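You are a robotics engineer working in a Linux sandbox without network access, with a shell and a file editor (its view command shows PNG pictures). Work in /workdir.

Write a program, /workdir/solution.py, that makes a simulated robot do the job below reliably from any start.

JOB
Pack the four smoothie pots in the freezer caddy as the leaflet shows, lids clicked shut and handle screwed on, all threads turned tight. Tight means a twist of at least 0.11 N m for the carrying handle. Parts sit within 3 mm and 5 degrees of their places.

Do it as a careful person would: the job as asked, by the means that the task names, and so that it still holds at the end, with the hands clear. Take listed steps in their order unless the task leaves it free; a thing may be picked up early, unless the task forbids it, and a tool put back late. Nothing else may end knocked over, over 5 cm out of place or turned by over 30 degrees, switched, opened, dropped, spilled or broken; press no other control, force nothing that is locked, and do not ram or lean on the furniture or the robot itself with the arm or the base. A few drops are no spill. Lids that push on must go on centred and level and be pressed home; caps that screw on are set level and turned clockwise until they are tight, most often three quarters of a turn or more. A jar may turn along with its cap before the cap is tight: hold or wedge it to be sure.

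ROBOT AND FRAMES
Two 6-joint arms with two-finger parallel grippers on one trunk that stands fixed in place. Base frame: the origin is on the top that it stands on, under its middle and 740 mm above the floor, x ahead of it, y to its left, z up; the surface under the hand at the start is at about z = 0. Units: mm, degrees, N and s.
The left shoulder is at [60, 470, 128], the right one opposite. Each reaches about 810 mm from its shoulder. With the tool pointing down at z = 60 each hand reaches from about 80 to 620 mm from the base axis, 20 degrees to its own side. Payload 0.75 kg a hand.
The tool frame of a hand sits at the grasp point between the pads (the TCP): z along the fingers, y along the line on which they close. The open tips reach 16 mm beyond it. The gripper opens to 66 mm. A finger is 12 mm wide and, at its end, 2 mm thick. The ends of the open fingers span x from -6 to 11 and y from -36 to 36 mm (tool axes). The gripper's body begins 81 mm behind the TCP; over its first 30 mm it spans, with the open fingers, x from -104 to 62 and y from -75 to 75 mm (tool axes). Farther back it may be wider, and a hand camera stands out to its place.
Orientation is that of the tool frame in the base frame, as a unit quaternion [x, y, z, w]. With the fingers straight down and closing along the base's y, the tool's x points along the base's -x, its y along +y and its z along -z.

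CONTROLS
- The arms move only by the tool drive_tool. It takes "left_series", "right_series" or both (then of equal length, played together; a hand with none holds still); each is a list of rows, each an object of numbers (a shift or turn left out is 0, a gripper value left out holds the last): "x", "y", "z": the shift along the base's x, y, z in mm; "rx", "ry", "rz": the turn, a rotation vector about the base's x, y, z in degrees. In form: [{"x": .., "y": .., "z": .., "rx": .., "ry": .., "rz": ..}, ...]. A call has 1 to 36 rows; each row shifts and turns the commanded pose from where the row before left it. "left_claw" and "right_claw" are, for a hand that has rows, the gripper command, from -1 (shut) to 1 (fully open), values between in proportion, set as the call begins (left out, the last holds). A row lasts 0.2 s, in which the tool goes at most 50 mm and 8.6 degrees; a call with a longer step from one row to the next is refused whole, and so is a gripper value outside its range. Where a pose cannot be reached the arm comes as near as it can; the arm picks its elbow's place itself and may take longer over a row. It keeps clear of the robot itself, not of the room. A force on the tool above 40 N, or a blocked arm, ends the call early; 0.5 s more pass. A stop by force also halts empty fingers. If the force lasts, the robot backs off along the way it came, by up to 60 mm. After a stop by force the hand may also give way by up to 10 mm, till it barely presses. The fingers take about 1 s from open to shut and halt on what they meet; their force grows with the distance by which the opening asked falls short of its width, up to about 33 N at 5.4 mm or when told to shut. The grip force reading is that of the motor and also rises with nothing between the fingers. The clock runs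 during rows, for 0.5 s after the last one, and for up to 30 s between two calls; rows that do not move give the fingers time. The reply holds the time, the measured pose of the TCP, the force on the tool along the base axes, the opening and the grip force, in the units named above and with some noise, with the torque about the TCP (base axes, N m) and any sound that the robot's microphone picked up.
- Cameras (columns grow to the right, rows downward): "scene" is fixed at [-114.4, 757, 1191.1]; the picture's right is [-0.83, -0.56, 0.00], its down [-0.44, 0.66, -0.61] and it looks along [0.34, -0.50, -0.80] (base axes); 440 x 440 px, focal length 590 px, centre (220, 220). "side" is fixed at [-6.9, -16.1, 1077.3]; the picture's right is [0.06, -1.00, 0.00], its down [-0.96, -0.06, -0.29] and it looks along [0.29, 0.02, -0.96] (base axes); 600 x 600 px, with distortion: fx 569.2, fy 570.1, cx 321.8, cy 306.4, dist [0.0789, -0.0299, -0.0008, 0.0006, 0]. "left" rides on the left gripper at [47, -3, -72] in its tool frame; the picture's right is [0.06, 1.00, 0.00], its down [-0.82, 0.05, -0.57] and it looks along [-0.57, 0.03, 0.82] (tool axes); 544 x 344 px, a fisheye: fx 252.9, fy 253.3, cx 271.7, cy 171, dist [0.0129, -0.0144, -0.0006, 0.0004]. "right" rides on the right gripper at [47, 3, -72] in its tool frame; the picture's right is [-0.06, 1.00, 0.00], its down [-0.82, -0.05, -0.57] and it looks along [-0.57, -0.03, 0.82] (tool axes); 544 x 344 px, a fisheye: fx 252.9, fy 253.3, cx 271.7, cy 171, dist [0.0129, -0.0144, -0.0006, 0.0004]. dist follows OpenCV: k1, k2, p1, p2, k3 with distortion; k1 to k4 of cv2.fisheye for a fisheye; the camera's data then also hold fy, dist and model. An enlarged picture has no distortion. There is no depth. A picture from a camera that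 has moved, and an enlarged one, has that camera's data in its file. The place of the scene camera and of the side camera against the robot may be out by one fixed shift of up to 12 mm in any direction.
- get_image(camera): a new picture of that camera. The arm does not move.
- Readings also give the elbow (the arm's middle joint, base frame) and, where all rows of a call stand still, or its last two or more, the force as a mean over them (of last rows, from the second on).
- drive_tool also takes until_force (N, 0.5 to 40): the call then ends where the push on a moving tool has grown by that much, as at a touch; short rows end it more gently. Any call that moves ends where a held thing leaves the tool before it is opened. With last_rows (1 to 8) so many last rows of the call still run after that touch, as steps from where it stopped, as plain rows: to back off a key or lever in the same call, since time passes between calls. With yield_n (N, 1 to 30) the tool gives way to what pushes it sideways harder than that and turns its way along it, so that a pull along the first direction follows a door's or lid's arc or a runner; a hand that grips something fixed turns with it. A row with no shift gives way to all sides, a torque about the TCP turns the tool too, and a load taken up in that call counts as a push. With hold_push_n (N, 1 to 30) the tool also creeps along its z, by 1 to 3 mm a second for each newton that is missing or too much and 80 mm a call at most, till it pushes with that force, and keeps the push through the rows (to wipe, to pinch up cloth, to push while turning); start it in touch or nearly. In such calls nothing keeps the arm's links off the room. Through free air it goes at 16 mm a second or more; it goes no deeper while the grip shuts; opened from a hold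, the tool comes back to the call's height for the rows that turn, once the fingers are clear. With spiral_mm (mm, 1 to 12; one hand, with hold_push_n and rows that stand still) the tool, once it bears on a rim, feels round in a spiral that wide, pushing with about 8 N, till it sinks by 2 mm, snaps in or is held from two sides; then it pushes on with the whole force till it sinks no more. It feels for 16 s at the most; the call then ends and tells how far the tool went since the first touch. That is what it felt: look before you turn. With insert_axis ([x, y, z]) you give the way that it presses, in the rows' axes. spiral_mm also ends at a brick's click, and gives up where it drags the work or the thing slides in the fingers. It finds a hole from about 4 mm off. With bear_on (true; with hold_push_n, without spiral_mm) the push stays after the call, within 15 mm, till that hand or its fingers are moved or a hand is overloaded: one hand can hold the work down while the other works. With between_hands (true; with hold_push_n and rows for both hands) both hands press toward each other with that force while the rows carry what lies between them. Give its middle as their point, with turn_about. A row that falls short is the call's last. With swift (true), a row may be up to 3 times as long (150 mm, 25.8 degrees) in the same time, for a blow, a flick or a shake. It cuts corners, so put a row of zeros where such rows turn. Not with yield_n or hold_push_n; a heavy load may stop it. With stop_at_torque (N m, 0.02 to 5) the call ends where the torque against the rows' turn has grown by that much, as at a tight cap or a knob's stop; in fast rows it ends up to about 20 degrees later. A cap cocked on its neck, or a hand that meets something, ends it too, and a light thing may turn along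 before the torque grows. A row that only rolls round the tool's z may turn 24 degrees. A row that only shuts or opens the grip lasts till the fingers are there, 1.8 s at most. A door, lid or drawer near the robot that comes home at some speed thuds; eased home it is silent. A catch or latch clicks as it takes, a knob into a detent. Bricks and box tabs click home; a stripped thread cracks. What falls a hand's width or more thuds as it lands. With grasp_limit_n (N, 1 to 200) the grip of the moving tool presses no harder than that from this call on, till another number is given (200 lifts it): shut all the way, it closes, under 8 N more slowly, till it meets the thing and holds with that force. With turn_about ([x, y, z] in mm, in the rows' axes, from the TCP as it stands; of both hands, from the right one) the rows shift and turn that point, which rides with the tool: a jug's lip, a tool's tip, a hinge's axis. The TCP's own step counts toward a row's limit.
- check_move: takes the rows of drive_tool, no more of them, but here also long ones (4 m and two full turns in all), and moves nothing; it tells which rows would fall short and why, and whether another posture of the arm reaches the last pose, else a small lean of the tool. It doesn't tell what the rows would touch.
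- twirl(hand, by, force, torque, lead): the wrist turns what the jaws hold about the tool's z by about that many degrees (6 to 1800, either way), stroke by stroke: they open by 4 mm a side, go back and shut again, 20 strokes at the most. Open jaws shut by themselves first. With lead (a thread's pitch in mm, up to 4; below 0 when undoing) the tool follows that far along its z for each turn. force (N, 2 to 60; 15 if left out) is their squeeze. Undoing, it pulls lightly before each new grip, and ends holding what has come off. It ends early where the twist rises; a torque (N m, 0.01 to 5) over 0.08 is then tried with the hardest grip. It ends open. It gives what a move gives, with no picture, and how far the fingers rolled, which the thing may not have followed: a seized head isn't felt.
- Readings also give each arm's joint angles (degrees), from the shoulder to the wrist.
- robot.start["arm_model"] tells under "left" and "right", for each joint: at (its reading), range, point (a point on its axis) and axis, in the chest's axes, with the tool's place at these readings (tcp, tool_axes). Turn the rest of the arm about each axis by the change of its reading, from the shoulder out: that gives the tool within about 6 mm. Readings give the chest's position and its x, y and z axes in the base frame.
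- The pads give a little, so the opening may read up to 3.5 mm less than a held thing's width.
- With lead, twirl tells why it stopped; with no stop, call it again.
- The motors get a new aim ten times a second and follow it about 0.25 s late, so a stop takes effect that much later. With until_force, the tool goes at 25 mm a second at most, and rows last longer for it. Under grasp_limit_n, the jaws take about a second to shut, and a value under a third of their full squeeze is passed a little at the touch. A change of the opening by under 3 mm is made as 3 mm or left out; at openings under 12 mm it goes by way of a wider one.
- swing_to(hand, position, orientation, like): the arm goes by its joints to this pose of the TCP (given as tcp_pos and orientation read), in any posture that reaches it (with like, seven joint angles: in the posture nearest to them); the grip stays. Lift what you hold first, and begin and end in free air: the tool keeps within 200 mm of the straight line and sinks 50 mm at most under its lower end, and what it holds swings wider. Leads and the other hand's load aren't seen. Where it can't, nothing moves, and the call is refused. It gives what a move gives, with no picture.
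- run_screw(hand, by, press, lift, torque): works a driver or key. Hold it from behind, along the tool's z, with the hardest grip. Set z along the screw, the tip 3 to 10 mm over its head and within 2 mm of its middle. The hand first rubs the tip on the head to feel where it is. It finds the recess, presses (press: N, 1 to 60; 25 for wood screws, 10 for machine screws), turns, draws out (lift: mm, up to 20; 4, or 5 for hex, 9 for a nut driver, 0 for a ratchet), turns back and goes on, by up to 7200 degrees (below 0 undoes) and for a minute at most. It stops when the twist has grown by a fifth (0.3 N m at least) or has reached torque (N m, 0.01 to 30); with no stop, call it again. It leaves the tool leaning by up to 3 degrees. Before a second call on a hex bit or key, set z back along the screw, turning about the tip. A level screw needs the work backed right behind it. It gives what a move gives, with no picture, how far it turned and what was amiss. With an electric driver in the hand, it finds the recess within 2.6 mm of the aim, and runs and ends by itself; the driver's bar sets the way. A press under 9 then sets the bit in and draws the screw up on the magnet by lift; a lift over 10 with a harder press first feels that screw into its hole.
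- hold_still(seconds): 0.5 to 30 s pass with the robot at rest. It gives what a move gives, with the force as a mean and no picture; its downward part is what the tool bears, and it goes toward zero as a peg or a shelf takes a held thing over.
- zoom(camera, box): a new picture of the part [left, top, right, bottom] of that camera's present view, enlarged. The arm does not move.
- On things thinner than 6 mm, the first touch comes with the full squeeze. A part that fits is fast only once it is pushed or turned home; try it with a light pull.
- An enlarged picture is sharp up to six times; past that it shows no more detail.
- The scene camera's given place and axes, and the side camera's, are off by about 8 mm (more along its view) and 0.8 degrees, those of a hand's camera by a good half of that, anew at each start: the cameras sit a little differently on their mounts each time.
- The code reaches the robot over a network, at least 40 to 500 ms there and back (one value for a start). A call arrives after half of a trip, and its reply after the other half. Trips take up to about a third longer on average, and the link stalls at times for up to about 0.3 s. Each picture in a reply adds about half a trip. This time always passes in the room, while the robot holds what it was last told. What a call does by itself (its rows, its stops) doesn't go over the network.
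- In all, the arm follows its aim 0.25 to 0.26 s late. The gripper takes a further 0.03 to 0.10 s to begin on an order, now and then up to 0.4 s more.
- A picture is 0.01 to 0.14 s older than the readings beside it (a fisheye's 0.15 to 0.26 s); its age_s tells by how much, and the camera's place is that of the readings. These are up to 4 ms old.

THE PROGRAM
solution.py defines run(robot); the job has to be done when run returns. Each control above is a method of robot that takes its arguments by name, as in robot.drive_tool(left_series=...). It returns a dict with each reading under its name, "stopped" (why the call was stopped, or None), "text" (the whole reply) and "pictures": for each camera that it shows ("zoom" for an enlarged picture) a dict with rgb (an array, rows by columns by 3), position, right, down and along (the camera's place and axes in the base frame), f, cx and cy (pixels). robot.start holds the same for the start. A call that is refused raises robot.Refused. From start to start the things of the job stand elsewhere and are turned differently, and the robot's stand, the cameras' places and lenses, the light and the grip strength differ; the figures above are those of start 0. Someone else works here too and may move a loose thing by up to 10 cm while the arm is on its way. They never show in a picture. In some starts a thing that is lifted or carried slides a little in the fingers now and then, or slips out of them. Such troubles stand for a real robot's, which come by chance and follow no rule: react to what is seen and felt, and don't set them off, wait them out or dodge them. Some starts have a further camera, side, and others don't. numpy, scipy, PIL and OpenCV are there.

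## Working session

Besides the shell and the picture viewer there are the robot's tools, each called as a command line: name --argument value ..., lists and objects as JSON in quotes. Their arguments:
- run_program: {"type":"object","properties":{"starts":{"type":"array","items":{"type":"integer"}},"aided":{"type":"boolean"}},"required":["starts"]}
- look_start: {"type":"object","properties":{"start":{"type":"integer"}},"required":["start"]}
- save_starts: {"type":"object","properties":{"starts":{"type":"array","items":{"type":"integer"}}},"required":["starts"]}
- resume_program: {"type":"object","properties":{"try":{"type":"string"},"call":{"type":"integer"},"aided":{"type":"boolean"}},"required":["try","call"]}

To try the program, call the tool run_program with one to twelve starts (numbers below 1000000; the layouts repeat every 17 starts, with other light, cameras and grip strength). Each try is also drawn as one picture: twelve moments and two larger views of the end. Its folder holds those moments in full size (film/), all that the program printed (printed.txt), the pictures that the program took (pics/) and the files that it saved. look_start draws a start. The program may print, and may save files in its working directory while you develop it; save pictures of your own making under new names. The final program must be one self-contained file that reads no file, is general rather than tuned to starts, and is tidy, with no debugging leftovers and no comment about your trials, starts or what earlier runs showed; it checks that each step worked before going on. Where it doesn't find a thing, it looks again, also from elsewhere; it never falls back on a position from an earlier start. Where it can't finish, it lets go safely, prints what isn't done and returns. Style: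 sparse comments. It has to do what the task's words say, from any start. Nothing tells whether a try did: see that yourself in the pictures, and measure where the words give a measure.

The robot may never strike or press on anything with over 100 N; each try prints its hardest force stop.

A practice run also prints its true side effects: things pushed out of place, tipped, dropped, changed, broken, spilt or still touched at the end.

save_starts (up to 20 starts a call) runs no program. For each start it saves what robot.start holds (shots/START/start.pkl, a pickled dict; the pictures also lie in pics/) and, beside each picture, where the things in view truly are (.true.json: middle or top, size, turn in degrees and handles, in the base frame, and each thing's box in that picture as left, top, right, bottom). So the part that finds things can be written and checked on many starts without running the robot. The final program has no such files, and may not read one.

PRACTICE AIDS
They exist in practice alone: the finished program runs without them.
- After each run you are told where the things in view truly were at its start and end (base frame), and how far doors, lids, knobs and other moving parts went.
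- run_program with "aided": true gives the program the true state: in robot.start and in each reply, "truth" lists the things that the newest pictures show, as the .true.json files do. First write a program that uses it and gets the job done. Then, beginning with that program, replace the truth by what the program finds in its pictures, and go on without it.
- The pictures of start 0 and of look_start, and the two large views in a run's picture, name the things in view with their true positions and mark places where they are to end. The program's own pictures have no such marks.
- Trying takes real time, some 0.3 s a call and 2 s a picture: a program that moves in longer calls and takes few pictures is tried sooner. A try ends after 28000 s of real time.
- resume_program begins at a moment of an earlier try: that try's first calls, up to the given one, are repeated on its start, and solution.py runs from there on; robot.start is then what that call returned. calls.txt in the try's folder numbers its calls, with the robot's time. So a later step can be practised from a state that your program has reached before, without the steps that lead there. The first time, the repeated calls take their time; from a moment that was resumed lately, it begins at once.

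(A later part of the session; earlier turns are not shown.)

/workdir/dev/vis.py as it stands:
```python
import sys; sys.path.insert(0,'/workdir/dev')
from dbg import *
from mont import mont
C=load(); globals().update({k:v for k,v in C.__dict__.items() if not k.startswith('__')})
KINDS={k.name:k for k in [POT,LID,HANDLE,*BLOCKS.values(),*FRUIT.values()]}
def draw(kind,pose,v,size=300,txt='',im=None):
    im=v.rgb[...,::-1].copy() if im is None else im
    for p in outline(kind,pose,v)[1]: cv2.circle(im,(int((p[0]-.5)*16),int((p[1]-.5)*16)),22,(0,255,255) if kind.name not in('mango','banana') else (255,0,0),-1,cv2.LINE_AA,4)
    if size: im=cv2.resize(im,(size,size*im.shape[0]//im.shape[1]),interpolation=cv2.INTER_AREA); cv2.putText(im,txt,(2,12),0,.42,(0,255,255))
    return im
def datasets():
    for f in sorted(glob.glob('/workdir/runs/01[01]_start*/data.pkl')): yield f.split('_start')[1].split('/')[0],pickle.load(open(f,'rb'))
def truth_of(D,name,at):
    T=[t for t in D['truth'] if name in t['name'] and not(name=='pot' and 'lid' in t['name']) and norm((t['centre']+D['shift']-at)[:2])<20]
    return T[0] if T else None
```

```bash
cd /workdir; cat src/e_fit.py src/f_room.py
```

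```text
# ---------------------------------------------------------------- measuring things

POT_INSIDE = 24.0
POT_FLOOR = 2.5


def outline(kind, pose, view):
    """Points of the part, in its own frame, that show as edges; their pixels and normals."""
    camera = inverse(view.pose) @ pose
    hulls, found = [], []
    for piece in kind.pieces:
        uv = view.pixels(carry(camera, piece))
        order = cv2.convexHull(uv.astype(np.float32), returnPoints=False)[:, 0]
        hulls.append((piece[order], uv[order]))
    for points, uv in hulls:
        sides = np.roll(uv, -1, 0) - uv
        ends = np.r_[0, np.cumsum(norm(sides) + 1e-9)]
        marks = (np.arange(64) + 0.5) / 64 * ends[-1]
        i = np.searchsorted(ends, marks) - 1
        share = ((marks - ends[i]) / np.diff(ends)[i])[:, None]
        points = points[i] * (1 - share) + np.roll(points, -1, 0)[i] * share
        at = view.pixels(carry(camera, points))
        normals = unit(np.c_[sides[i, 1], -sides[i, 0]])
        normals *= np.sign(((at - uv.mean(0)) * normals).sum(1))[:, None]
        shown = np.ones(len(at), bool)
        for _, other in hulls:
            if other is not uv:
                border = other.astype(np.float32)
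                shown &= [cv2.pointPolygonTest(border, tuple(map(float, p)), True) < -2 for p in at]
        found.append((points[shown], at[shown], normals[shown]))
    if kind is POT:
        ring = circle(1, 0, 32)
        for radius, z in ((kind.radius, kind.half), (POT_INSIDE, kind.half), (POT_INSIDE, POT_FLOOR - kind.half)):
            points, away = ring * radius + UP * z, ring @ pose[:3, :3].T
            found.append((points, *outward(view, carry(pose, points), np.cross(pose[:3, 2], away), away)))
    return [np.concatenate(part) for part in zip(*found)]


def edge_image(kind, view):
    """The picture as this kind's edges show best in it."""
    weights = (0.5, 0.5, 2.0) if kind is POT else (1, 1, 1.2) if kind in (LID, BANANA) else (1, 1, 0.5)
    if weights not in view.weighted:
        view.weighted[weights] = cv2.GaussianBlur(view.tones * np.float32(weights), (0, 0), 0.9)
    return view.weighted[weights]


def scale_at(view, point):
    """Pixels to a millimetre."""
    return view.data["f"] / norm(point - view.pose[:3, 3])


def slide(kind, view, pose, reach):
    """Shifts the part across the line of sight, by up to reach mm, to where its outline suits best."""
    _, uv, normals = outline(kind, pose, view)
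    scale, sight = scale_at(view, pose[:3, 3]), unit(pose[:3, 3] - view.pose[:3, 3])
    steps, change = slopes(edge_image(kind, view), view.free, uv, normals, 1.6 * reach * scale, max(0.9, 0.2 * scale))
    change = ndimage.gaussian_filter1d(change / (change + (0.008 if kind is POT else 0.02)), 0.8 * scale, axis=1)
    across = swing(view.pose[:3, 2], sight) @ view.pose[:3, :2]
    shifts = ground((0, 0), reach, 0.5, 0)[..., :2].reshape(-1, 2)
    in_picture = view.project(pose[:3, 3] + across.T) - view.project(pose[:3, 3])
    cells = np.clip(((shifts @ in_picture @ normals.T - steps[0]) * 2).round().astype(int), 0, len(steps) - 1)
    suits = change[np.arange(len(uv)), cells].mean(1) - 0.02 * (norm(shifts) / reach) ** 2
    return moved(pose, across @ shifts[suits.argmax()]), suits.max()


def fit(kind, views, pose, spread=(10, 10, 10, 20, 20, 20), axes=np.eye(3), reaches=(1.6, 1.2, 0.8, 0.5), first=None):
    """The part's pose as the views show it, and the share of its outline that agrees.

    spread tells how far the pose may be from the first, in mm and degrees along and about the axes.
    """
    images, first = [edge_image(kind, view) for view in views], pose if first is None else first
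    for reach in reaches:
        matches, count = [], 0
        for view, image in zip(views, images):
            points, uv, normals = outline(kind, pose, view)
            scale = scale_at(view, pose[:3, 3])
            edge, good = find_edges(image, view.free, uv, normals, max(reach * scale, 2), 0.003 if kind is POT else 0.008,
                                    max(0.9, reach * scale / 8))
            count += (sample(view.free, uv[None]) > 0.99).sum()
            matches.append((view, points[good], edge[good], normals[good] / scale))
        if sum(len(m[1]) for m in matches) < 15:
            return first, 0.0

        def misfit(v):
            trial = moved(pose, v[:3], v[3:])
            return np.concatenate([((view.project(carry(trial, points)) - edge) * normals).sum(1)
                                   for view, points, edge, normals in matches])

        v = np.zeros(6)
        jac = np.array([misfit(0.05 * e) - misfit(v) for e in np.eye(6)]).T / 0.05
        hold = np.kron(np.eye(2), axes.T) / np.array(spread)[:, None]
        start, drift = misfit(v), hold @ difference(pose, first)
        for soft in reach * np.array([1, 0.6, 0.4, 0.3, 0.25, 0.25]):
            weight = 1 / (1 + ((start + jac @ v) / soft) ** 2) / (0.3 + 0.25 * reach) ** 2
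            v = -np.linalg.solve(jac.T * weight @ jac + hold.T @ hold, jac.T * weight @ start + hold.T @ drift)
        gaps, pose = misfit(v), moved(pose, v[:3], v[3:])
    return pose, float(np.exp(-0.5 * (gaps / 0.25) ** 2).sum() / max(count, 30))


def rested(kind, rot, place, floor):
    """The pose of a part that is turned like this and touches a floor at this height."""
    return frame(rot, (*place[:2], floor - (kind.cloud @ rot[2]).min()))


def tilt_of(pose):
    return angle_between(pose[:3, 2], UP)


def agreement(kind, views, pose):
    """The share of the outline that agrees when each view may be a little off, and the colour inside it."""
    shares = []
    for view in views:
        own, share = fit(kind, [view], pose, (0.15, 0.15, 0.15, 0.3, 0.3, 0.3), reaches=(1, 0.5))
        if kind.colour:
            inner = np.concatenate([piece.mean(0) + 0.75 * (piece - piece.mean(0)) for piece in kind.pieces])
            uv = view.project(carry(own, inner[None]))
            tone = sample(view.tones, uv)[sample(view.free, uv) > 0.99]
            share *= len(tone) and min(1.0, 4 * float(likeness(kind, np.median(tone, 0))))
        shares.append(share)
    return float(np.mean(shares))


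def seeded_end(kind, views, pose):
    """1 or -1 for the end of a slice that has the ring of seeds; 0 if neither end shows."""
    facing, end, view = max(((end * pose[:3, 2] @ unit(view.pose[:3, 3] - pose[:3, 3] - end * kind.half * pose[:3, 2]), end, view)
                             for view in views for end in (1, -1)), key=lambda item: item[0])
    if facing < 0.25:
        return 0
    rings = np.array([circle(radius, end * kind.half, 180) for radius in np.arange(5.5, 9, 0.25)])
    grey = sample(view.rgb[..., 1].astype(np.float32), view.project(carry(pose, rings))).min(0)
    specks = grey < 0.85 * ndimage.grey_closing(grey, 15, mode="wrap")
    return end if specks.mean() > 0.1 else -end


def handle_guesses(view, place, base):
    grid = ground(place, 120, 2, base + 18)
    blue = likeness(HANDLE, sample(view.tones, view.project(grid))) * sample(view.free, view.project(grid)) > 0.4
    labels, count = ndimage.label(ndimage.binary_closing(blue, iterations=2))
    if not count:
        return []
    points = grid[labels == 1 + np.bincount(labels.ravel())[1:].argmax()]
    way = np.linalg.svd(points - points.mean(0), full_matrices=False)[2][0]
    along = (points - points.mean(0)) @ way
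    middle = points.mean(0) + way * (along.min() + along.max()) / 2
    return [rested(HANDLE, yawed(bearing(way) + flip) @ turn([0, tilt, 0]), middle, base + floor)
            for flip in (0, 180) for tilt, floor in ((85, 0), (85, 8), (78, 0), (72, 0), (92, 0))]


def locate(kind, views, place, floors=(0, 8)):
    """The pose of a loose part near this place, however it lies, and how well that agrees."""
    spins = range(0, 90, 15) if kind.square else (0,)
    tilts = (8, 15) if kind in (POT, LID) else (14, 25)
    upright = [rested(kind, yawed(spin), place, floor) for spin in spins for floor in floors]
    tilted = [rested(kind, turn(yawed(way)[0] * tilt) @ yawed(spin), place, floors[0])
              for way in range(0, 360, 45) for tilt in tilts for spin in spins[::2]]
    lying = [rested(kind, yawed(way) @ turn([0, 127 if kind is STRAWBERRY else 90, 0]), place, floor)
             for way in range(0, 360 if kind is STRAWBERRY else 180, 15) for floor in floors if not kind.square]
    if kind is HANDLE:
        tilted, lying = handle_guesses(views[0], place, floors[0]), []
    results = [(0.0, upright[0])]
    for guesses in (upright, tilted, lying):
        for pose, _ in sorted((slide(kind, views[0], guess, 8) for guess in guesses), key=lambda r: -r[1])[:4]:
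            pose = fit(kind, views[:1], pose, (4, 4, 3, 8, 8, 10), reaches=(4, 3, 2) if kind is HANDLE else (1.6, 1.2))[0]
            if len(views) > 1:
                pose = fit(kind, views, pose, reaches=(2.5, 1.6))[0]
            pose = fit(kind, views, pose)[0]
            lowest = carry(pose, kind.cloud)[:, 2].min()
            results.append((agreement(kind, views, pose) - 0.04 * max(abs(lowest - floors).min() - 4, 0), pose))
        if max(r[0] for r in results) > 0.8 and kind is not STRAWBERRY:
            break
    share, pose = max(results, key=lambda r: r[0])
    return pose, share


# ---------------------------------------------------------------- room to move

LEAFLET_HALF, LEAFLET_TOP, LEAFLET_SLOPE = 208.0, 275.0, 0.44
BOARD = 8.0
MIDDLE, SPAN, CELL = np.array([280.0, 0.0]), 630.0, 2.5
STAND = [(0, 0, 50, 130), (-30, 0, 45, 900)] + [(60, y, *size) for y in (-470, 470) for size in ((112, 6), (73, 80), (42, 160))]


def spot_leaflet(views):
    """The middle of the leaflet's lower edge, from where pale paper meets the wooden top."""
    rim = np.r_[block([0], np.linspace(-200, 200, 30), [0]),
                [(LEAFLET_SLOPE * z, y, z) for y in (-LEAFLET_HALF, LEAFLET_HALF) for z in range(10, 110, 12)]]
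    inward = np.r_[np.tile([3, 0, 7], (30, 1)), np.tile([0, 7, 0], (9, 1)), np.tile([0, -7, 0], (9, 1))]
    places = block(np.arange(380, 600, 4), np.arange(-130, 131, 6), [0])
    total, weight = 0, 0
    for view in views:
        tone, free = view.tones, view.free
        pale = np.clip(1.5 - (tone[..., 0] - tone[..., 1]) / 0.15, 0, 1) * (view.rgb.max(2) > 90)
        inner, outer = (view.project(places[:, None] + rim + way * inward) for way in (1, -1))
        seen = sample(free, inner) * sample(free, outer) / norm(places[:, None] + rim - view.pose[:3, 3]) ** 2
        total = total + seen * (sample(pale.astype(np.float32), inner) - sample(pale.astype(np.float32), outer))
        weight = weight + seen
    score = (total / (weight + 4e-6)).mean(1)
    return places[score.argmax()], score.max()


def bare_top(views):
    """A map of where the wooden top shows, free of the tray and the board."""
    grid = ground(MIDDLE, SPAN, CELL, 0)
    warmth = np.zeros(grid.shape[:2], np.float32)
    for view in views:
        uv = view.project(grid)
        tone = cv2.blur(sample(view.tones, uv), (2, 2))
        near = (norm(grid[..., :2] - view.pose[:2, 3]) < 1.2 * view.pose[2, 3]) & (sample(view.free, uv) > 0.99)
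        warmth = np.maximum(warmth, near * np.minimum(tone[..., 0], -tone[..., 1]))
    return ndimage.binary_opening(warmth > 0.55 * np.median(warmth[warmth > 0.08]), iterations=2)


@lru_cache
def hand_points(width):
    """Points over the fingers, the gripper's body and the wrist, in the tool frame."""
    points = []
    for side in (-1, 1):
        rings = finger_points(width, side).reshape(4, 2, 2, 3)
        rings = np.concatenate([rings, rings.mean(1, keepdims=True)], 1).reshape(4, 6, 3)
        points += [(a + t * (b - a)) for a, b in zip(rings, rings[1:]) for t in np.arange(6) / 6]
    body = block(np.linspace(-104, 62, 9), np.linspace(-75, 75, 8), [-81, -125])
    return np.concatenate(points + [body, block([-45, 45], [-45, 45], [-180, -235])])


class Thing:
    """A part: where it is, how it sits in a hand, and which well it has gone to."""

    def __init__(self, kind, place):
        self.kind, self.well, self.held, self.origin = kind, None, None, None
        self.assume(place)

    def assume(self, place):
        self.pose = frame(pos=(*place[:2], 20 if self.kind is HANDLE else 6 + self.kind.half))
        self.measured = False

    @property
    def at(self):
        return self.pose[:3, 3]

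    @property
    def cloud(self):
        return carry(self.pose, self.kind.cloud)

    def columns(self):
        """Upright columns (x, y, radius, top) that hold the thing."""
        axis, half, radius = self.pose[:3, 2], self.kind.half, self.kind.radius * (1.3 if self.kind.square else 1)
        if self.kind is HANDLE and not self.measured:
            return [(*self.at[:2], 30, 110), (*self.at[:2], 100, 45)]
        ends = [self.at + axis * half * t for t in ((1,) if axis[2] > 0.999 else (-1, -0.5, 0, 0.5, 1))]
        return [(*end[:2], radius, end[2] + radius * norm(axis[:2])) for end in ends]


class Room:
    """What stands where."""

    def __init__(self):
        self.caddy, self.things, self.bare = None, [], None
        self.leaflet, self.leaflet_half = np.array([435.0, 0, 0]), LEAFLET_HALF + 70

    def set_caddy(self, pose):
        pose = frame(yawed(bearing(pose[:3, 0])), pose[:3, 3] * [1, 1, 0])
        for thing in self.things:
            if thing.well:
                thing.pose = pose @ inverse(self.caddy) @ thing.pose
        self.caddy = pose

    def on_caddy(self, points, margin=0):
        return abs(carry(inverse(self.caddy), points)[..., :2]).max(-1) < 95 + margin

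    def in_well(self, well):
        return [thing for thing in self.things if thing.well == well]

    def gap(self, points, but=()):
        """How far these points stay from all things; below 0 where they are in one."""
        columns = np.array(STAND + [c for thing in self.things if thing not in but for c in thing.columns()])
        beside = norm(points[:, None, :2] - columns[:, :2]) - columns[:, 2]
        gaps = [np.maximum(beside, points[:, 2:] - columns[:, 3]).min()]
        local = points - self.leaflet
        front = (LEAFLET_SLOPE * local[:, 2] - local[:, 0]) / np.hypot(1, LEAFLET_SLOPE) - 4
        gaps.append(np.max([front, abs(local[:, 1]) - self.leaflet_half - 8, local[:, 2] - LEAFLET_TOP - 15], 0).min())
        if self.caddy is not None:
            local = carry(inverse(self.caddy), points)
            gaps.append(np.maximum(abs(local[:, :2]).max(1) - 95, local[:, 2] - DECK).min())
        return min(gaps)

    def floor(self, points):
        """The height of the top, or of the tray or board, under these points."""
        cells = np.clip(((points[:, :2] - MIDDLE + SPAN) / CELL).round().astype(int), 0, len(self.bare) - 1)
        return np.where(self.bare[cells[:, 0], cells[:, 1]], 0.0, BOARD)

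    def off_limits(self, points):
        """Where no loose part is looked for."""
        x, y = points[..., 0], points[..., 1]
        out = (x < -90) | (x > 700) | (abs(y) > 640) | (np.hypot(x, y) < 55) | (np.hypot(x - 60, abs(y) - 470) < 100)
        return out | (x > self.leaflet[0] - 8) & (abs(y - self.leaflet[1]) < self.leaflet_half + 5)

    def clearings(self, but):
        """Places on the bare top with room round them for setting a part down."""
        places = block(np.arange(70, 561, 35), np.arange(-490, 491, 35), [0])
        return [place for place in places[~self.off_limits(places)]
                if not self.floor(place + np.r_[circle(40, 0, 16), circle(20, 0, 8)]).any()
                and self.gap(place[None], [but]) > 55]
```

```bash
cd /workdir; cat src/g_setup.py src/h_find.py
```

```text
# ---------------------------------------------------------------- getting ready

class Setup:
    """Moves the arms clear of things and calibrates them on the caddy."""

    def __init__(self, robot):
        self.robot, self.room = robot, Room()
        self.arms = [Arm(robot, side) for side in ("left", "right")]
        self.active = None

    def nearest(self, point):
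        return min(self.arms, key=lambda arm: norm(point[:2] - arm.shoulder[:2]))

    def leaned(self, arm, pose, pivot, most=24):
        """The pose, leaned outward about the pivot as far as the arm's reach demands."""
        axis = np.cross(unit((pivot - arm.shoulder) * [1, 1, 0]), UP)
        for lean in range(0, most + 1, 2):
            trial = frame(turn(axis * lean), pivot) @ frame(pos=-pivot) @ pose
            if arm.solve(trial) is not None:
                return trial
        return None

    def raised(self, arm, pose, height):
        """The pose at this height or above, leaned and drawn in or out till it can be reached."""
        out = unit((pose[:3, 3] - arm.shoulder) * [1, 1, 0])
        pivot = [0, 0, TIP] if arm.load is None else carry(arm.load.held, [0, 0, -arm.load.kind.half])
        for shift in (0, -15, 15, -30, 30, -50, 50, -80, 80):
            trial = moved(pose, UP * max(height - pose[2, 3], 0) + shift * out)
            trial = self.leaned(arm, trial, carry(trial, pivot), 14)
            if trial is not None:
                return trial
        raise Trouble("a pose is out of the %s arm's reach" % arm.side)

    def rise(self, arm, by, speed=15.0, claw=None):
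        arm.go(self.raised(arm, arm.pose, arm.pose[2, 3] + by), speed, claw)

    def travel(self, arm, goal, claw=None):
        """Goes up as far as is needed, across, and down to the goal."""
        if self.active not in (None, arm):
            self.park(self.active)
        self.active, load = arm, arm.load
        cloud = hand_points(round(max(arm.width, claw or 0)))
        if load is not None:
            cloud = np.r_[cloud, carry(load.held, load.kind.cloud[::4])]
        if arm.solve(goal) is None:
            raise Trouble("a pose is out of the %s arm's reach" % arm.side)
        lowest = 30 if load is not None or norm((goal - arm.pose)[:2, 3]) < 70 else 85
        for height in np.arange(min(arm.pose[2, 3], goal[2, 3]), 340, 15):
            climb = arm.pose[2, 3] < height - 8
            first = self.raised(arm, arm.pose, height) if climb else arm.pose
            last = self.raised(arm, goal, height) if goal[2, 3] < height - 8 else goal
            way = [carry(arm.true_pose(q), cloud) for q in arm.route(arm.solve(first) if climb else arm.q, arm.solve(last), 20)]
            if all(self.room.gap(points, [load]) > 11 and points[:, 2].min() > lowest for points in way):
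                break
        else:
            raise Trouble("no free way for the %s arm" % arm.side)
        if climb:
            arm.go(first, 25, rest=0)
        arm.go(last, 35, claw, rest=2 if last is goal else 0)
        if last is not goal:
            arm.go(goal, 18)

    def park(self, arm):
        self.active = None
        self.travel(arm, arm.posed([250, arm.sign * 370, 230]))
        self.active = None

    def viewpoint(self, arm, point, distance, slant=0.0, yaw=0.0):
        """A tool pose from which the point shows well, as near to this slant and yaw as may be."""
        tries = [(abs(more) + 0.3 * abs(aside) + 0.2 * back, slant + more, yaw + aside, distance + back)
                 for more in range(-32, 49, 8) for aside in (0, -30, 30, -60, 60) for back in (0, 40, 80)]
        for _, slant, yaw, distance in sorted(tries):
            pose = arm.posed(point, yaw, slant - 18)
            ray = pose[:3, :3] @ turn([0, -18, 0]) @ UP
            pose[:3, 3] = point - ray * distance - pose[:3, :3] @ arm.mount[:3, 3]
            points = carry(pose, hand_points(OPEN))
            if points[:, 2].min() > 45 and self.room.gap(points) > 18 and arm.solve(pose) is not None:
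                return pose
        return None

    def find_caddy(self):
        for arm in self.arms:
            for x, y in ((230, 150), (150, 190), (320, 170)):
                self.travel(arm, arm.posed([x, arm.sign * y, 230], 0, 15), OPEN)
                pose, score = spot_caddy(arm.look(), (300, 0), 280)
                log("caddy spotted", round(score, 2), pose[:3, 3])  #dev
                if score > 0.25:
                    return self.room.set_caddy(pose)
        raise Trouble("the caddy was not found")

    def calibrate(self):
        for arm in self.arms:
            self.park(arm)
        self.find_caddy()
        sightings = []
        for arm in self.arms:
            centre, views, tints = self.room.caddy[:3, 3] + UP * DECK, [], []
            for yaw, slant, distance in ((0, 32, 250), (45, 22, 230), (-45, 22, 230),
                                         (0, 12, 210), (25, 42, 290), (-25, 42, 290)):
                pose = self.viewpoint(arm, centre, distance, slant, yaw)
                if pose is not None:
                    self.travel(arm, pose, OPEN)
                    views.append(arm.look(box=[140, 0, 404, 264]))
            arm.find_fingertips(views)
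            for view in map(arm.placed, views):
                pose, count, _ = fit_caddy(view, spot_caddy(view, centre, 170)[0])
                if count > 80:
                    sightings.append((arm, view.q, inverse(view.pose) @ pose))
                    tints.append(chroma(sample(view.rgb, view.project(carry(pose, circle(18, DECK, 16)[None])))[0]))
            if len(tints) < 3:
                raise Trouble("the %s hand's camera does not show the caddy well" % arm.side)
            arm.cast = np.median(np.concatenate(tints), 0) - DECK_TINT
        caddy, worst = calibrate(sightings)
        log("calibrated", worst, caddy[:3, 3])  #dev
        if np.sort(worst)[-2] > 8:
            raise Trouble("the caddy moved while it was measured")
        self.room.set_caddy(caddy)

    def see_caddy(self, view, reaches=(10, 6, 4, 3)):
        """Brings the caddy's pose up to date from a view; gives its pose in that view, or None."""
        hidden = [thing.cloud for thing in self.room.things if thing.kind is not POT and (thing.well or thing.held is not None)]
        caddy, count, possible = fit_caddy(view, self.room.caddy, reaches, 0.3, hidden)
        log("  caddy", count, possible, difference(caddy, self.room.caddy))  #dev
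        if count < max(45, 0.35 * possible):
            return None
        self.room.set_caddy(caddy)
        return caddy

    def check_caddy(self, arm):
        for lost in (False, True):
            if lost:
                self.find_caddy()
            self.travel(arm, self.viewpoint(arm, self.room.caddy[:3, 3] + UP * DECK, 260, 25), OPEN)
            if self.see_caddy(arm.look(box=[140, 0, 404, 264]), (25, 14, 8, 4, 3)) is not None:
                return
        raise Trouble("the caddy was not found")


class Finder(Setup):
    """Finds the loose parts and measures how they lie."""

    def wide_views(self, arm, points):
        views = []
        for point in points:
            pose = self.viewpoint(arm, point, 290)
            if pose is not None:
                self.travel(arm, pose, OPEN)
                views.append(arm.look())
        return views

    def survey(self):
        stations = ((190, 0), (190, -50), (190, -100), (340, -95), (340, -65),
                    (480, -55), (480, -30), (340, -35), (340, -5), (480, -5))
        return [view for arm in self.arms[::-1] for view in self.wide_views(
            arm, [arm.shoulder * [1, 1, 0] + yawed(arm.sign * way) @ [reach, 0, 0] for reach, way in stations])]

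    def taken(self, points, kind, but=None):
        """Where no new part of this kind can be."""
        out = self.room.off_limits(points) | self.room.on_caddy(points, 7)
        for other in self.room.things:
            if other is not but and (other.kind is kind or kind is POT):
                out |= norm(points[..., :2] - other.at[:2]) < other.kind.radius + 20
        return out

    def take_stock(self):
        room, views = self.room, self.survey()
        room.leaflet, room.leaflet_half, room.bare = spot_leaflet(views)[0], LEAFLET_HALF, bare_top(views)
        found = spot([HANDLE, LID, *BLOCKS.values(), *FRUIT.values()], views, MIDDLE, SPAN, 3.0, lambda at: self.taken(at, None))
        room.things = [Thing(kind, place) for kind, places in found.items() for place, _ in places[:4 if kind is LID else 1]]
        places = spot([POT], views, MIDDLE, SPAN, 2.0, lambda at: self.taken(at, POT))[POT]
        room.things += [Thing(POT, place) for place, _ in places[:4]]
        log("stock", [(t.kind.name, t.at[:2].round()) for t in room.things], [round(s, 2) for _, s in places])  #dev
        spare = [place for place, _ in places[4:]]
        for thing in room.things[:1] + room.things[-4:]:
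            while not self.inspect(thing, brief=True):
                if thing.kind is not POT or not spare:
                    self.search(thing)
                    break
                thing.assume(spare.pop(0))

    def look_at(self, arm, thing, margin=16.0):
        bounds = thing.kind.cloud[::4] + margin * unit(thing.kind.cloud[::4])
        if not thing.measured:
            bounds = circle(thing.kind.radius + margin + (85 if thing.kind is HANDLE else 12), 0, 12)
        return arm.look(carry(thing.pose, bounds))

    def inspect(self, thing, brief=False):
        """Measures a loose part from two sides; tells whether it is there."""
        views, kind, arm = [], thing.kind, self.nearest(thing.at)
        floors = (DECK, WELL_FLOOR, RIM - 6) if self.room.on_caddy(thing.at) else (0, BOARD)
        for distance, slant, yaw in ((200, 22, -35), (150, 36, 35))[:1 if brief else 2]:
            pose = self.viewpoint(arm, thing.at, distance + 70 * (kind is HANDLE), slant, yaw)
            if pose is None:
                continue
            self.travel(arm, pose, OPEN)
            views.append(self.look_at(arm, thing, 40 if kind is HANDLE else 18))
            pose, share = locate(kind, views, thing.at, floors)
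            log("  inspect", kind.name, round(share, 2), pose[:3, 3], "tilt", round(tilt_of(pose), 1), view=(kind, pose, views[-1]))  #dev
            if share < (0.3 if kind is HANDLE else 0.5):
                return False
            thing.pose, thing.measured = pose, True
        if views and tilt_of(thing.pose) < (9 if kind in (MANGO, STRAWBERRY) else 4):
            level = frame(swing(thing.pose[:3, 2], UP) @ thing.pose[:3, :3], thing.at)
            thing.pose = fit(kind, views, level, (5, 5, 5, 0.01, 0.01, 10))[0]
        if views and kind in (BANANA, KIWI) and tilt_of(thing.pose) > 60:
            self.find_top(arm, thing, views)
        return bool(views)

    def find_top(self, arm, thing, views):
        """Turns a lying slice's frame so that its z points out of the seeded end."""
        for yaw in (0, -80, 80):
            if seeded_end(thing.kind, views, thing.pose):
                break
            pose = self.viewpoint(arm, thing.at, 160, 45, yaw)
            if pose is not None:
                self.travel(arm, pose, OPEN)
                views.append(self.look_at(arm, thing))
        if seeded_end(thing.kind, views, thing.pose) < 0:
            thing.pose = thing.pose @ frame(turn([180, 0, 0]))

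    def search(self, thing):
        """Looks for a part round the place where it was, then over the whole top."""
        kind, last = thing.kind, thing.at * [1, 1, 0]
        arm = self.nearest(last)
        out = unit((last - arm.shoulder) * [1, 1, 0])
        for far in (False, True):
            views = self.survey() if far else self.wide_views(arm, [last + yawed(way) @ out * 70 for way in (60, 180, 300)])
            centre, half = (MIDDLE, SPAN) if far else (last, 200)
            places = spot([kind], views, centre, half, 2.0, lambda at: self.taken(at, kind, thing))[kind]
            log("search", kind.name, far, [(p.round(), round(s, 2)) for p, s in places[:4]])  #dev
            for place, _ in places[:3]:
                thing.assume(place)
                if self.inspect(thing):
                    return
        thing.assume(last)
        raise Trouble("the %s was not found" % kind.name)
```

```bash
cd /workdir; cat src/i_hands.py
```

```text
# ---------------------------------------------------------------- handling parts

PINCH = np.array([0.0, 0.0, 13.0])


class Grip:
    """Fingers that pinch a part across its axis and lean from it by so many degrees."""

    def __init__(self, arm, kind, lean):
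        self.arm, self.lean = arm, lean
        self.width, height, pinch = 2 * kind.radius, kind.half - kind.bite, PINCH
        if kind is HANDLE and lean:
            self.width, height = SHAFT, -12.0
        elif kind is HANDLE:
            pinch = carry(inverse(arm.flange), PINCH) * [1, 0, 1]
        self.opening = min(OPEN, self.width + 15)
        rot = turn([0, -lean, 0]) @ DOWN
        self.held = inverse(frame(rot, UP * height - rot @ pinch))


def spins(arm, kind, pose):
    """The poses that a part might as well have as this one."""
    if kind.square:
        return [pose @ frame(yawed(spin)) for spin in range(0, 360, 90)]
    tilt = tilt_of(pose)
    rot = yawed(bearing(pose[:3, 2]) if tilt > 1 else arm.azimuth(pose[:3, 3])) @ turn([0, tilt, 0])
    return [frame(rot @ yawed(spin), pose[:3, 3]) for spin in range(0, 360, 15 if tilt > 1 else 20)]


def least(options):
    return min(options, key=lambda option: option[0], default=(np.inf, None))


class Hands(Finder):
    """Plans grips, and picks up, carries and sets down single parts."""

    def strain(self, grip, pose, but, resting):
        """How awkward or tight it is to hold a part at this pose; infinite where it can't be done."""
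        arm, tool = grip.arm, pose @ inverse(grip.held)
        if tool[2, 2] > -0.4 or norm(carry(tool, WRIST) + UP * 12 - arm.shoulder) > 598:
            return np.inf
        points = carry(tool, hand_points(round(grip.opening)))
        above = points[:, 2] - np.maximum(self.room.floor(points), resting)
        gap = min(self.room.gap(points, but), above[hand_points(round(grip.opening))[:, 2] < -60].min())
        q = arm.solve(tool) if gap > 2 and above.min() > -5.5 else None
        if q is None:
            return np.inf
        return (max(14 - gap, 0) / 4 + max(1.5 - above.min(), 0) + max(65 - q[2], 0) ** 2 / 400 + max(q[2] - 150, 0) / 15
                + max(35 - q[4], 0) / 15 + abs(q[3]) / 100 + abs(q[5]) / 250)

    def best(self, grip, poses, but, resting=0.0):
        return least((self.strain(grip, pose, but, resting), pose) for pose in poses)

    def pick_strain(self, grip, thing, pose):
        return self.best(grip, spins(grip.arm, thing.kind, pose), [thing], carry(pose, thing.kind.cloud)[:, 2].min() - 1)

    def finishes(self, thing, target, well):
        """The grips with which a part can be brought to the target, as (strain, grip, its pose there)."""
        kind, options = thing.kind, []
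        for arm in self.arms:
            for lean in (0,) if kind is HANDLE else range(-24, 49, 8):
                grip, poses = Grip(arm, kind, lean), spins(arm, kind, self.room.caddy @ target)
                if kind is HANDLE:
                    strain = norm(self.room.caddy[:2, 3] - arm.shoulder[:2]) / 20 - 25
                    options += [(strain, grip, poses[0])] * int(strain < 4)
                    continue
                strain, pose = self.best(grip, poses, [thing] + self.room.in_well(well))
                options += [(strain + abs(lean) / 12, grip, pose)] * int(strain < np.inf)
        return sorted(options, key=lambda option: option[0])

    def plan_relay(self, thing, finishes):
        """The best way to stand a part on the bare top so that one of these grips can take it from there."""
        kind, starts = thing.kind, []
        leans = [lean for lean in range(-88, 89, 8) if kind is not HANDLE or not 0 < abs(lean) < 44]
        for grip in (Grip(arm, kind, lean) for arm in self.arms for lean in leans):
            strain, pose = self.pick_strain(grip, thing, thing.pose)
            starts += [(strain + abs(grip.lean) / 20, grip, pose)] * int(strain < np.inf)
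        starts.sort(key=lambda option: option[0])
        best, places = (np.inf,), self.room.clearings(thing)
        for last, final, _ in finishes[:1] + [f for f in finishes if f[1].arm is not finishes[0][1].arm][:1]:
            for first, grip, pose in starts[:6]:
                def remoteness(place):
                    return sum(abs(norm(place[:2] - g.arm.shoulder[:2]) - 400) for g in (grip, final)) + 0.2 * norm(place - thing.at)

                for place in sorted(places, key=remoteness)[:24:2]:
                    if first + last > best[0] - 1.5:
                        break
                    strain = first + last + self.pick_strain(final, thing, rested(kind, np.eye(3), place, 0))[0]
                    for tip in sorted({0, kind.rights // 2, kind.rights}):
                        if strain + tip / 7 < best[0] and abs(grip.lean) - tip < 62:
                            tipped = turn([0, np.sign(grip.lean) * tip, 0])
                            poses = [rested(kind, yawed(grip.arm.azimuth(place) + way) @ tipped, place, 0) for way in range(0, 360, 30)]
                            more, down = self.best(grip, poses, [thing])
                            best = least([best, (strain + tip / 7 + more, grip, pose, down)])
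        return best

    def fetch(self, thing, target, well=None):
        """Gets a part into a hand that can bring it to the target; gives the arm and the target, turned to suit."""
        for relays in range(4):
            if not self.inspect(thing):
                self.search(thing)
            finishes = self.finishes(thing, target, well)
            if not finishes:
                raise Trouble("no hand can reach the place for the %s" % thing.kind.name)
            direct = (np.inf,)
            for last, grip, end in finishes:
                if last < direct[0]:
                    first, pose = self.pick_strain(grip, thing, thing.pose)
                    direct = least([direct, (first + last, grip, pose, end)])
            penalty = 5 + 10 * relays
            relay = self.plan_relay(thing, finishes) if direct[0] > finishes[0][0] + penalty else (np.inf,)
            log("plan", thing.kind.name, "direct", direct[0], len(direct) > 1 and direct[1] and (direct[1].arm.side, direct[1].lean), "relay", relay[0], len(relay) > 1 and relay[1] and (relay[1].arm.side, relay[1].lean, relay[3][:3, 3], tilt_of(relay[3])))  #dev
            if direct[0] < relay[0] + penalty:
                _, grip, pose, end = direct
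                self.pick(grip, thing, pose)
                return grip.arm, inverse(self.room.caddy) @ end
            if relay[0] == np.inf:
                break
            _, grip, pose, down = relay
            self.pick(grip, thing, pose)
            self.set_down(grip.arm, down)
            thing.pose = rested(thing.kind, swing(down[:3, 2], UP) @ down[:3, :3], down[:3, 3], 0)
        raise Trouble("the %s can't be gripped where it lies" % thing.kind.name)

    def pick(self, grip, thing, pose):
        arm, kind, thing.pose = grip.arm, thing.kind, pose
        tool = pose @ inverse(grip.held)
        clear = min(thing.cloud[:, 2].max() - carry(tool, PINCH)[2], 26) + 8
        self.travel(arm, self.raised(arm, tool, tool[2, 3] + clear + 18), grip.opening)
        view = self.look_at(arm, thing, 12)
        pose, share = fit(kind, [view], slide(kind, view, pose, 4)[0], (2, 2, 1, 0.3, 0.3, 2), first=pose)
        log("  above", round(share, 2), difference(pose, thing.pose), view=(kind, pose, view))  #dev
        if share < (0.25 if kind is HANDLE else 0.4):
            raise Trouble("the %s is no longer where it was" % kind.name)
        thing.pose = thing.origin = pose
        tool = pose @ inverse(grip.held)
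        arm.settle(self.raised(arm, tool, tool[2, 3] + clear), 1.5, 3, 4)
        arm.go(moved(tool, UP * 2), 8)
        miss = arm.settle(tool, 0.9, 1.0, 6)
        if abs(miss[2]) > 4 or norm(miss[:2]) > 3:
            raise Trouble("the fingers do not get round the %s" % kind.name)
        arm.jaws(0, grasp_limit_n=kind.force)
        log("  gripped", miss, "w", arm.width, arm.q)  #dev
        if abs(arm.width + 2 - grip.width) > 5:
            raise Trouble("the %s is not between the fingers" % kind.name)
        held = inverse(arm.pose) @ pose
        arm.load, thing.held = thing, frame(grip.held[:3, :3], held[:3, 3] * [1, 0, 1])
        thing.grip = grip
        self.rise(arm, 30)

    def in_hand(self, arm, view):
        """Measures how the load sits in the fingers."""
        thing, tool = arm.load, view.tool
        kind, axes = thing.kind, tool[:3, :3]
        loose = (2, 0.3, 2, 1, 4, 1) if kind in (POT, LID, HANDLE) else (1.5, 0.3, 1.5, 0.7, 1.5, 1)
        pose, share = fit(kind, [view], tool @ thing.held, loose, axes)
        if share < 0.55:
            slid = [tool @ frame(turn([0, pivot, 0]), PINCH + (x, 0, z)) @ frame(pos=-PINCH) @ thing.held
                    for pivot in (-12, -6, 0, 6, 12) for x in (-3, 0, 3) for z in (0, 3, 6, 9)]
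            for guess in sorted(slid, key=lambda guess: -slide(kind, view, guess, 1)[1])[:3]:
                other, better = fit(kind, [view], guess, loose, axes)
                if better > share + 0.08:
                    pose, share = other, better
        log("  in hand", round(share, 2), difference(inverse(tool) @ pose, thing.held), view=(kind, pose, view))  #dev
        if share < 0.3:
            raise Trouble("the %s does not sit right in the fingers" % kind.name)
        thing.pose, thing.held = pose, inverse(tool) @ pose

    def let_go(self, arm, width):
        """Opens the fingers to this width and draws the hand up."""
        thing, arm.load = arm.load, None
        thing.pose, thing.held = arm.pose @ thing.held, None
        arm.jaws(min(width, OPEN))
        self.rise(arm, 14, 6)
        self.rise(arm, 25)

    def set_down(self, arm, pose):
        thing = arm.load
        tool = pose @ inverse(thing.held)
        self.travel(arm, self.raised(arm, tool, tool[2, 3] + 25))
        self.in_hand(arm, arm.look(box=[112, 0, 432, 320]))
        tool = pose @ inverse(thing.held)
        arm.go(moved(tool, UP * 4), 8)
        miss = arm.settle(tool, 2.5, 1.0, 5)
        log("  set down", miss, arm.q)  #dev
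        self.let_go(arm, 2 * thing.kind.radius + (20 if thing.kind is HANDLE else 12))
```

```bash
cd /workdir; cat src/j_job.py dev/exp.py dev/dbg.py
```

```text
# ---------------------------------------------------------------- the job

LID_SHUT = 75.0
TIGHT = 0.16
TRIES = 5


def seat(well, height):
    return frame(pos=(*WELLS.get(well, (0, 0)), height))


class Job(Hands):
    """The leaflet's steps, each with its check."""

    def sight(self, arm, target):
        """One look at the load and the caddy; gives the tool pose that puts the load at the target."""
        view = arm.look(box=[112, 0, 432, 320])
        self.in_hand(arm, view)
        caddy = self.see_caddy(view)
        if caddy is None:
            raise Trouble("the caddy is not where it was")
        return caddy @ target @ inverse(arm.load.held)

    def hover(self, arm, target, over):
        """Brings the load over its target, with its foot at the height over; gives the tool pose at the target."""
        foot = target[2, 3] - arm.load.kind.half
        goal = self.room.caddy @ target @ inverse(arm.load.held)
        self.travel(arm, self.raised(arm, goal, goal[2, 3] + RIM + 20 - foot))
        goal = self.sight(arm, target)
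        arm.go(self.raised(arm, goal, goal[2, 3] + over + 3 - foot), 10)
        goal = self.sight(arm, target)
        self.line_up(arm, self.raised(arm, goal, goal[2, 3] + over - foot), 0.6, 1.2)
        return goal

    def line_up(self, arm, pose, across, along):
        miss = arm.settle(pose, across, along, 16)
        log("  lined up", miss, arm.q)  #dev
        if norm(miss[:2]) > 2 * across or abs(miss[2]) > 2 * along:
            raise Trouble("the %s can't be lined up with its place" % arm.load.kind.name)

    def seated(self, thing, well, height, spread):
        """Looks whether a part is at its place; gives how far it is off, as a pose in the place's frame, or None."""
        kind, arm = thing.kind, self.active or self.nearest(self.room.caddy[:3, 3])
        place = carry(self.room.caddy, seat(well, height)[:3, 3])
        self.travel(arm, self.viewpoint(arm, place + UP * 20, 160 + 60 * (kind is HANDLE), 20), OPEN)
        view = arm.look(box=[150, 0, 394, 244])
        caddy = self.see_caddy(view)
        if caddy is None:
            self.check_caddy(arm)
            return self.seated(thing, well, height, spread)
        first = caddy @ seat(well, height)
        pose = fit(kind, [view], slide(kind, view, first, 2 if kind is POT else 8)[0], spread, first=first)[0]
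        share, off = agreement(kind, [view], pose), inverse(first) @ pose
        log("  seated", kind.name, round(share, 2), off[:3, 3], "tilt", round(tilt_of(off), 1), view=(kind, pose, view))  #dev
        if share < 0.3:
            return None
        thing.pose, thing.measured = self.room.caddy @ seat(well, height) @ off, True
        return off

    def put_pot(self, pot, well):
        arm, target = self.fetch(pot, seat(well, WELL_FLOOR + POT.half), well)
        goal = self.hover(arm, target, DECK + 3.5)
        depth = DECK - WELL_FLOOR
        for height in (depth - 1, depth - 6):
            arm.settle(moved(goal, UP * height), 0.8, 2, 4)
        goal = self.sight(arm, target)
        if (arm.pose - goal)[2, 3] > depth - 2.5:
            raise Trouble("the pot does not enter its well")
        arm.go(goal, 6)
        self.let_go(arm, 2 * POT.radius + 10)

    def pot_is_in(self, pot, well):
        off = self.seated(pot, well, WELL_FLOOR + POT.half, (1, 1, 1, 1, 1, 1))
        return off is not None and norm(off[:3, 3]) < 3 and tilt_of(off) < 3

    def bed(self, kind, well):
        """The height of a filling's middle in its pot."""
        return POT_BED + kind.half + (0 if kind is BLOCKS[well] else 2 * BLOCKS[well].half)

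    def put_filling(self, thing, well):
        kind = thing.kind
        arm, target = self.fetch(thing, seat(well, RIM + 3), well)
        self.hover(arm, target, RIM + 4)
        width = 2 * kind.radius + 2.5
        corners = np.array([finger_points(width, side)[:8].reshape(2, 4, 3) for side in (-1, 1)])
        fingers = carry(inverse(thing.held), np.linspace(corners[:, 0], corners[:, 1], 43).reshape(-1, 3))
        target[2, 3] = RIM + 2.5 - fingers[norm(fingers[:, :2]) > POT_INSIDE - 2, 2].min()
        arm.go(moved(self.sight(arm, target), UP * 3), 5)
        self.line_up(arm, self.sight(arm, target), 0.5, 0.9)
        log("  drop", target[2, 3] - self.bed(kind, well))  #dev
        arm.load, thing.pose, thing.held = None, arm.pose @ thing.held, None
        arm.jaws(width)
        log("  opened", arm.width, width)  #dev
        arm.jaws(arm.width - 6)
        self.rise(arm, 25, 8)

    def filling_is_in(self, thing, well):
        off = self.seated(thing, well, self.bed(thing.kind, well), (5, 5, 0.3, 2, 2, 10))
        return off is not None

    def put_lid(self, lid, well):
        arm, target = self.fetch(lid, seat(well, LID_SHUT + 2.5), well)
        arm.sounds.clear()
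        goal = self.hover(arm, target, RIM + 3)
        arm.go(goal, 4)
        self.let_go(arm, OPEN)

    def lid_is_on(self, lid, well):
        off = self.seated(lid, well, LID_SHUT + 1, (3, 3, 2, 5, 5, 1))
        return off is not None and norm(off[:2, 3]) < 2.5 and off[2, 3] < 3 and tilt_of(off) < 3.5

    def press_lid(self, lid, well):
        def poses(arm):
            for lean in range(0, 41, 8):
                for yaw in (0, -45, 45):
                    tool = arm.posed(carry(lid.pose, [0, 0, LID.half]), yaw, lean)
                    tool[:3, 3] -= tool[:3, :3] @ [6.0 * (lean > 0), 0, TIP]
                    q = arm.solve(moved(tool, UP * 12))
                    if q is not None and self.room.gap(carry(tool, hand_points(20)), self.room.in_well(well)) > 4:
                        yield lean / 10 + abs(yaw) / 90 + max(65 - q[2], 0) ** 2 / 300 + 2 * (arm is not self.active), arm, tool

        _, arm, tool = least(option for arm in self.arms for option in poses(arm))
        self.travel(arm, self.raised(arm, tool, tool[2, 3] + 25), 20)
        arm.settle(moved(tool, UP * 6), 1.2, 2, 6)
        arm.go(tool, 3)
        q = arm.solve(tool)
        for force in (10, 16, 22, 28, 33):
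            arm.bear_down(q, force)
            log("  press", force, difference(arm.pose, tool)[:3], arm.force, arm.reply[arm.side + "_moment"], arm.aim - arm.q - arm.lag(arm.q, 0), arm.sounds)  #dev
            if any(re.search("snap|click", sound) for sound in arm.sounds) or norm(arm.force) > 35:
                break
        arm.go(moved(tool, UP * 15), 6)
        if not any(re.search("snap|click", sound) for sound in arm.sounds):
            raise Trouble("the lid does not click shut")
        arm.sounds.clear()

    def put_handle(self, handle, well):
        arm, target = self.fetch(handle, seat(well, DECK + HANDLE.half))
        goal = self.hover(arm, target, STUD + 3.5)
        for height in (11, 7, 4, 1):
            miss = arm.settle(self.raised(arm, goal, goal[2, 3] + height), 0.8, 2, 2)
            log("  handle down", height, miss, arm.force)  #dev
        self.sight(arm, target)
        log("  handle at", (inverse(self.room.caddy) @ handle.pose)[:3, 3])  #dev
        raise SystemExit  #dev

    def handle_is_on(self, handle, well):
        return False

    def recover(self):
        """Puts back what a hand still holds, and gets the hands clear."""
        arm = self.active
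        if arm is None:
            return
        thing = arm.load
        if thing is not None:
            arm.drive([STILL])
            if abs(arm.width + 2 - thing.grip.width) < 6:
                self.rise(arm, 30, 8)
                self.set_down(arm, thing.origin)
                return
            thing.assume(carry(arm.pose, thing.held[:3, 3]))
            arm.load, thing.held = None, None
        elif carry(arm.pose, PINCH)[2] < 60:
            arm.jaws(min(OPEN, arm.width + 12))
        self.rise(arm, 40, 10)

    def place(self, kind, well, put, check):
        """Brings a part of this kind to its place, trying again after a mishap."""
        place = carry(self.room.caddy, seat(well, 0)[:3, 3])
        thing = min((thing for thing in self.room.things if thing.kind is kind and not thing.well),
                    key=lambda thing: norm(thing.at - place))
        for attempt in range(TRIES):
            try:
                if attempt:
                    self.recover()
                    self.check_caddy(self.active or self.arms[0])
                if not (attempt and self.room.on_caddy(thing.at, 30) and check(thing, well)):
                    put(thing, well)
                    if not check(thing, well):
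                        raise Trouble("the %s is not in its place" % kind.name)
                thing.well = well
                return thing
            except Trouble as trouble:
                log("TROUBLE", trouble)  #dev
                last = trouble
        raise last

    def shut(self, well):
        lid = self.place(LID, well, self.put_lid, self.lid_is_on)
        self.press_lid(lid, well)

    def steps(self):
        yield "calibrating the arms", self.calibrate
        yield "finding the parts", self.take_stock
        for well in WELLS:
            yield "pot in the %s well" % well, partial(self.place, POT, well, self.put_pot, self.pot_is_in)
        for well, kind in [*BLOCKS.items(), *FRUIT.items()]:
            yield "%s in its pot" % kind.name, partial(self.place, kind, well, self.put_filling, self.filling_is_in)
        for well in WELLS:
            yield "lid on the %s pot" % well, partial(self.shut, well)
        yield "handle screwed on", partial(self.place, HANDLE, "stud", self.put_handle, self.handle_is_on)
import sys
sys.path.insert(0,'/workdir/dev')
from vis import *
out=open('out.txt','w'); os.makedirs('v',exist_ok=True); N=[0]; TR=[]; CALLS=[0]
def P(*a,view=None):
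    if view is not None:
        N[0]+=1; a=a+('#%d'%N[0],); k,p,v=view
        cv2.imwrite('v/%03d.jpg'%N[0],draw(k,p,v,None) if k is not None else v.rgb[...,::-1])
        cv2.imwrite('v/%03d.png'%N[0],v.rgb[...,::-1])
        d=vd(v); d['data']={a:b for a,b in d['data'].items() if a!='rgb'}; pickle.dump((k and k.name,p,d),open('v/%03d.pkl'%N[0],'wb'))
    print('%4d'%CALLS[0],*a,file=out,flush=True)
C.log=P
tf=open('trace.txt','w')
def tr(a,begin,goal,aim,heading): print(a.side[0],*np.r_[begin,goal,aim,a.q,heading,a.reply[a.side+'_contact_force']].round(3),file=tf,flush=True)
C.trace=tr
class Counted:
    def __init__(s,r,base=0): s.r=r; s.start=r.start; s.Refused=r.Refused; CALLS[0]=base
    def __getattr__(s,n):
        f=getattr(s.r,n)
        def g(**k):
            CALLS[0]+=1; r=f(**k)
            ex=[l for l in r['text'].split('\n') if l.strip() and not any(w in l for w in('clock','left_','right_','chest','joints allow','icture','truth'))]
            if ex and n not in('zoom','get_image'): P('   text',n,ex)
            return r
        return g
import io,traceback
class Pk(pickle.Pickler):
    def persistent_id(s,o): return o.name if isinstance(o,Kind) else 'ROBOT' if isinstance(o,Counted) else None
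def save(J,fn,i=0):
    for a in J.arms: a.reply={k:v for k,v in a.reply.items() if k!='pictures'}
    with open(fn,'wb') as f: Pk(f).dump((J.__dict__,CALLS[0],i))
def restore(robot,fn):
    R=Counted(robot)
    class U(pickle.Unpickler):
        def persistent_load(s,n): return R if n=='ROBOT' else KINDS[n]
    J=Job.__new__(Job); d,CALLS[0],i=U(open(fn,'rb')).load(); J.__dict__.update(d); return J,i
def play(robot,fn=None,stop=99):
    J,i0=restore(robot,fn) if fn else (Job(Counted(robot)),0)
    try:
        for i,(name,f) in enumerate(J.steps()):
            if i<i0: continue
            if i>=stop: break
            P('=== STEP',i,name,'t=%.0f'%J.arms[0].reply.get('clock',0)); save(J,'s%02d.pkl'%i,i); f()
    except SystemExit: pass
    except Exception as e: P('FAILED',traceback.format_exc())
    save(J,'end.pkl',i); P('end'); return J
import sys, pickle, glob, os, time, numpy as np, cv2
np.set_printoptions(suppress=True, linewidth=200, precision=2)
def load(name='core'):
    import types
    m=types.ModuleType(name); sys.modules[name]=m
    src=''.join(open(f).read() for f in sorted(glob.glob('/workdir/src/*.py')))
    open('/tmp/core_%d.py'%os.getpid(),'w').write(src)
    m.log=m.trace=lambda *a,**k:None
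    exec(compile(src,'/tmp/core_%d.py'%os.getpid(),'exec'),m.__dict__); return m
def vd(v): return dict(data=v.data,pose=v.pose,tool=v.tool,width=v.width,q=getattr(v,'q',None),cast=getattr(v,'cast',None))
def dv(C,d):
    v=C.View(d['data'],d['pose'],d['tool'],d['width']); v.q=d['q']; v.cast=d.get('cast'); return v
```

run_program --starts '[0]'

```text
start 0: the program ran to its end; ended at 73 s after 39 calls; force stops 0; side effects: none; picture: runs/018_start0/film.png
truly, at the start (base frame, mm): freezer caddy middle [251.0, 6.0, 24.0], turned -170.0 degrees; freezer pot middle [467.0, 333.0, 39.0], turned 172.0 degrees; frozen spinach block middle [237.0, -195.0, 19.0], turned -163.0 degrees; banana chunk middle [346.0, -229.0, 20.0], turned -16.0 degrees; freezer pot middle [440.0, 180.0, 39.0], turned -90.0 degrees; frozen carrot block middle [298.0, -317.0, 19.0], turned 88.0 degrees; mango cube middle [133.0, -161.0, 11.0], turned 3.0 degrees; freezer pot middle [350.0, 270.0, 39.0], turned -90.0 degrees; frozen raspberry block middle [467.0, -186.0, 19.0], turned -164.0 degrees; hulled strawberry middle [420.0, -296.0, 22.0], turned 130.0 degrees; freezer pot middle [350.0, 197.0, 39.0], turned 68.0 degrees; frozen blueberry block middle [437.0, -370.0, 16.0], turned -41.0 degrees; kiwi chunk middle [369.0, -340.0, 17.0], turned -179.0 degrees; pot lid middle [342.0, 385.0, 14.0], turned 6.0 degrees; pot lid middle [209.0, 365.0, 13.0], turned 175.0 degrees; pot lid middle [199.0, 265.0, 11.0], turned 100.0 degrees
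truly, at the end (base frame, mm): freezer caddy middle [251.0, 6.0, 24.0], turned -170.0 degrees; freezer pot middle [467.0, 333.0, 39.0], turned 172.0 degrees; frozen spinach block middle [237.0, -195.0, 19.0], turned -163.0 degrees; banana chunk middle [346.0, -229.0, 20.0], turned -16.0 degrees; freezer pot middle [440.0, 180.0, 39.0], turned -90.0 degrees; frozen carrot block middle [298.0, -317.0, 19.0], turned 88.0 degrees; mango cube middle [133.0, -161.0, 11.0], turned 3.0 degrees; freezer pot middle [350.0, 270.0, 39.0], turned -90.0 degrees; frozen raspberry block middle [467.0, -186.0, 19.0], turned -164.0 degrees; hulled strawberry middle [420.0, -296.0, 22.0], turned 130.0 degrees; freezer pot middle [350.0, 197.0, 39.0], turned 68.0 degrees; frozen blueberry block middle [437.0, -370.0, 16.0], turned -41.0 degrees; kiwi chunk middle [369.0, -340.0, 17.0], turned -179.0 degrees; pot lid middle [342.0, 385.0, 14.0], turned 6.0 degrees; pot lid middle [209.0, 365.0, 13.0], turned 175.0 degrees; pot lid middle [199.0, 265.0, 11.0], turned 100.0 degrees
```

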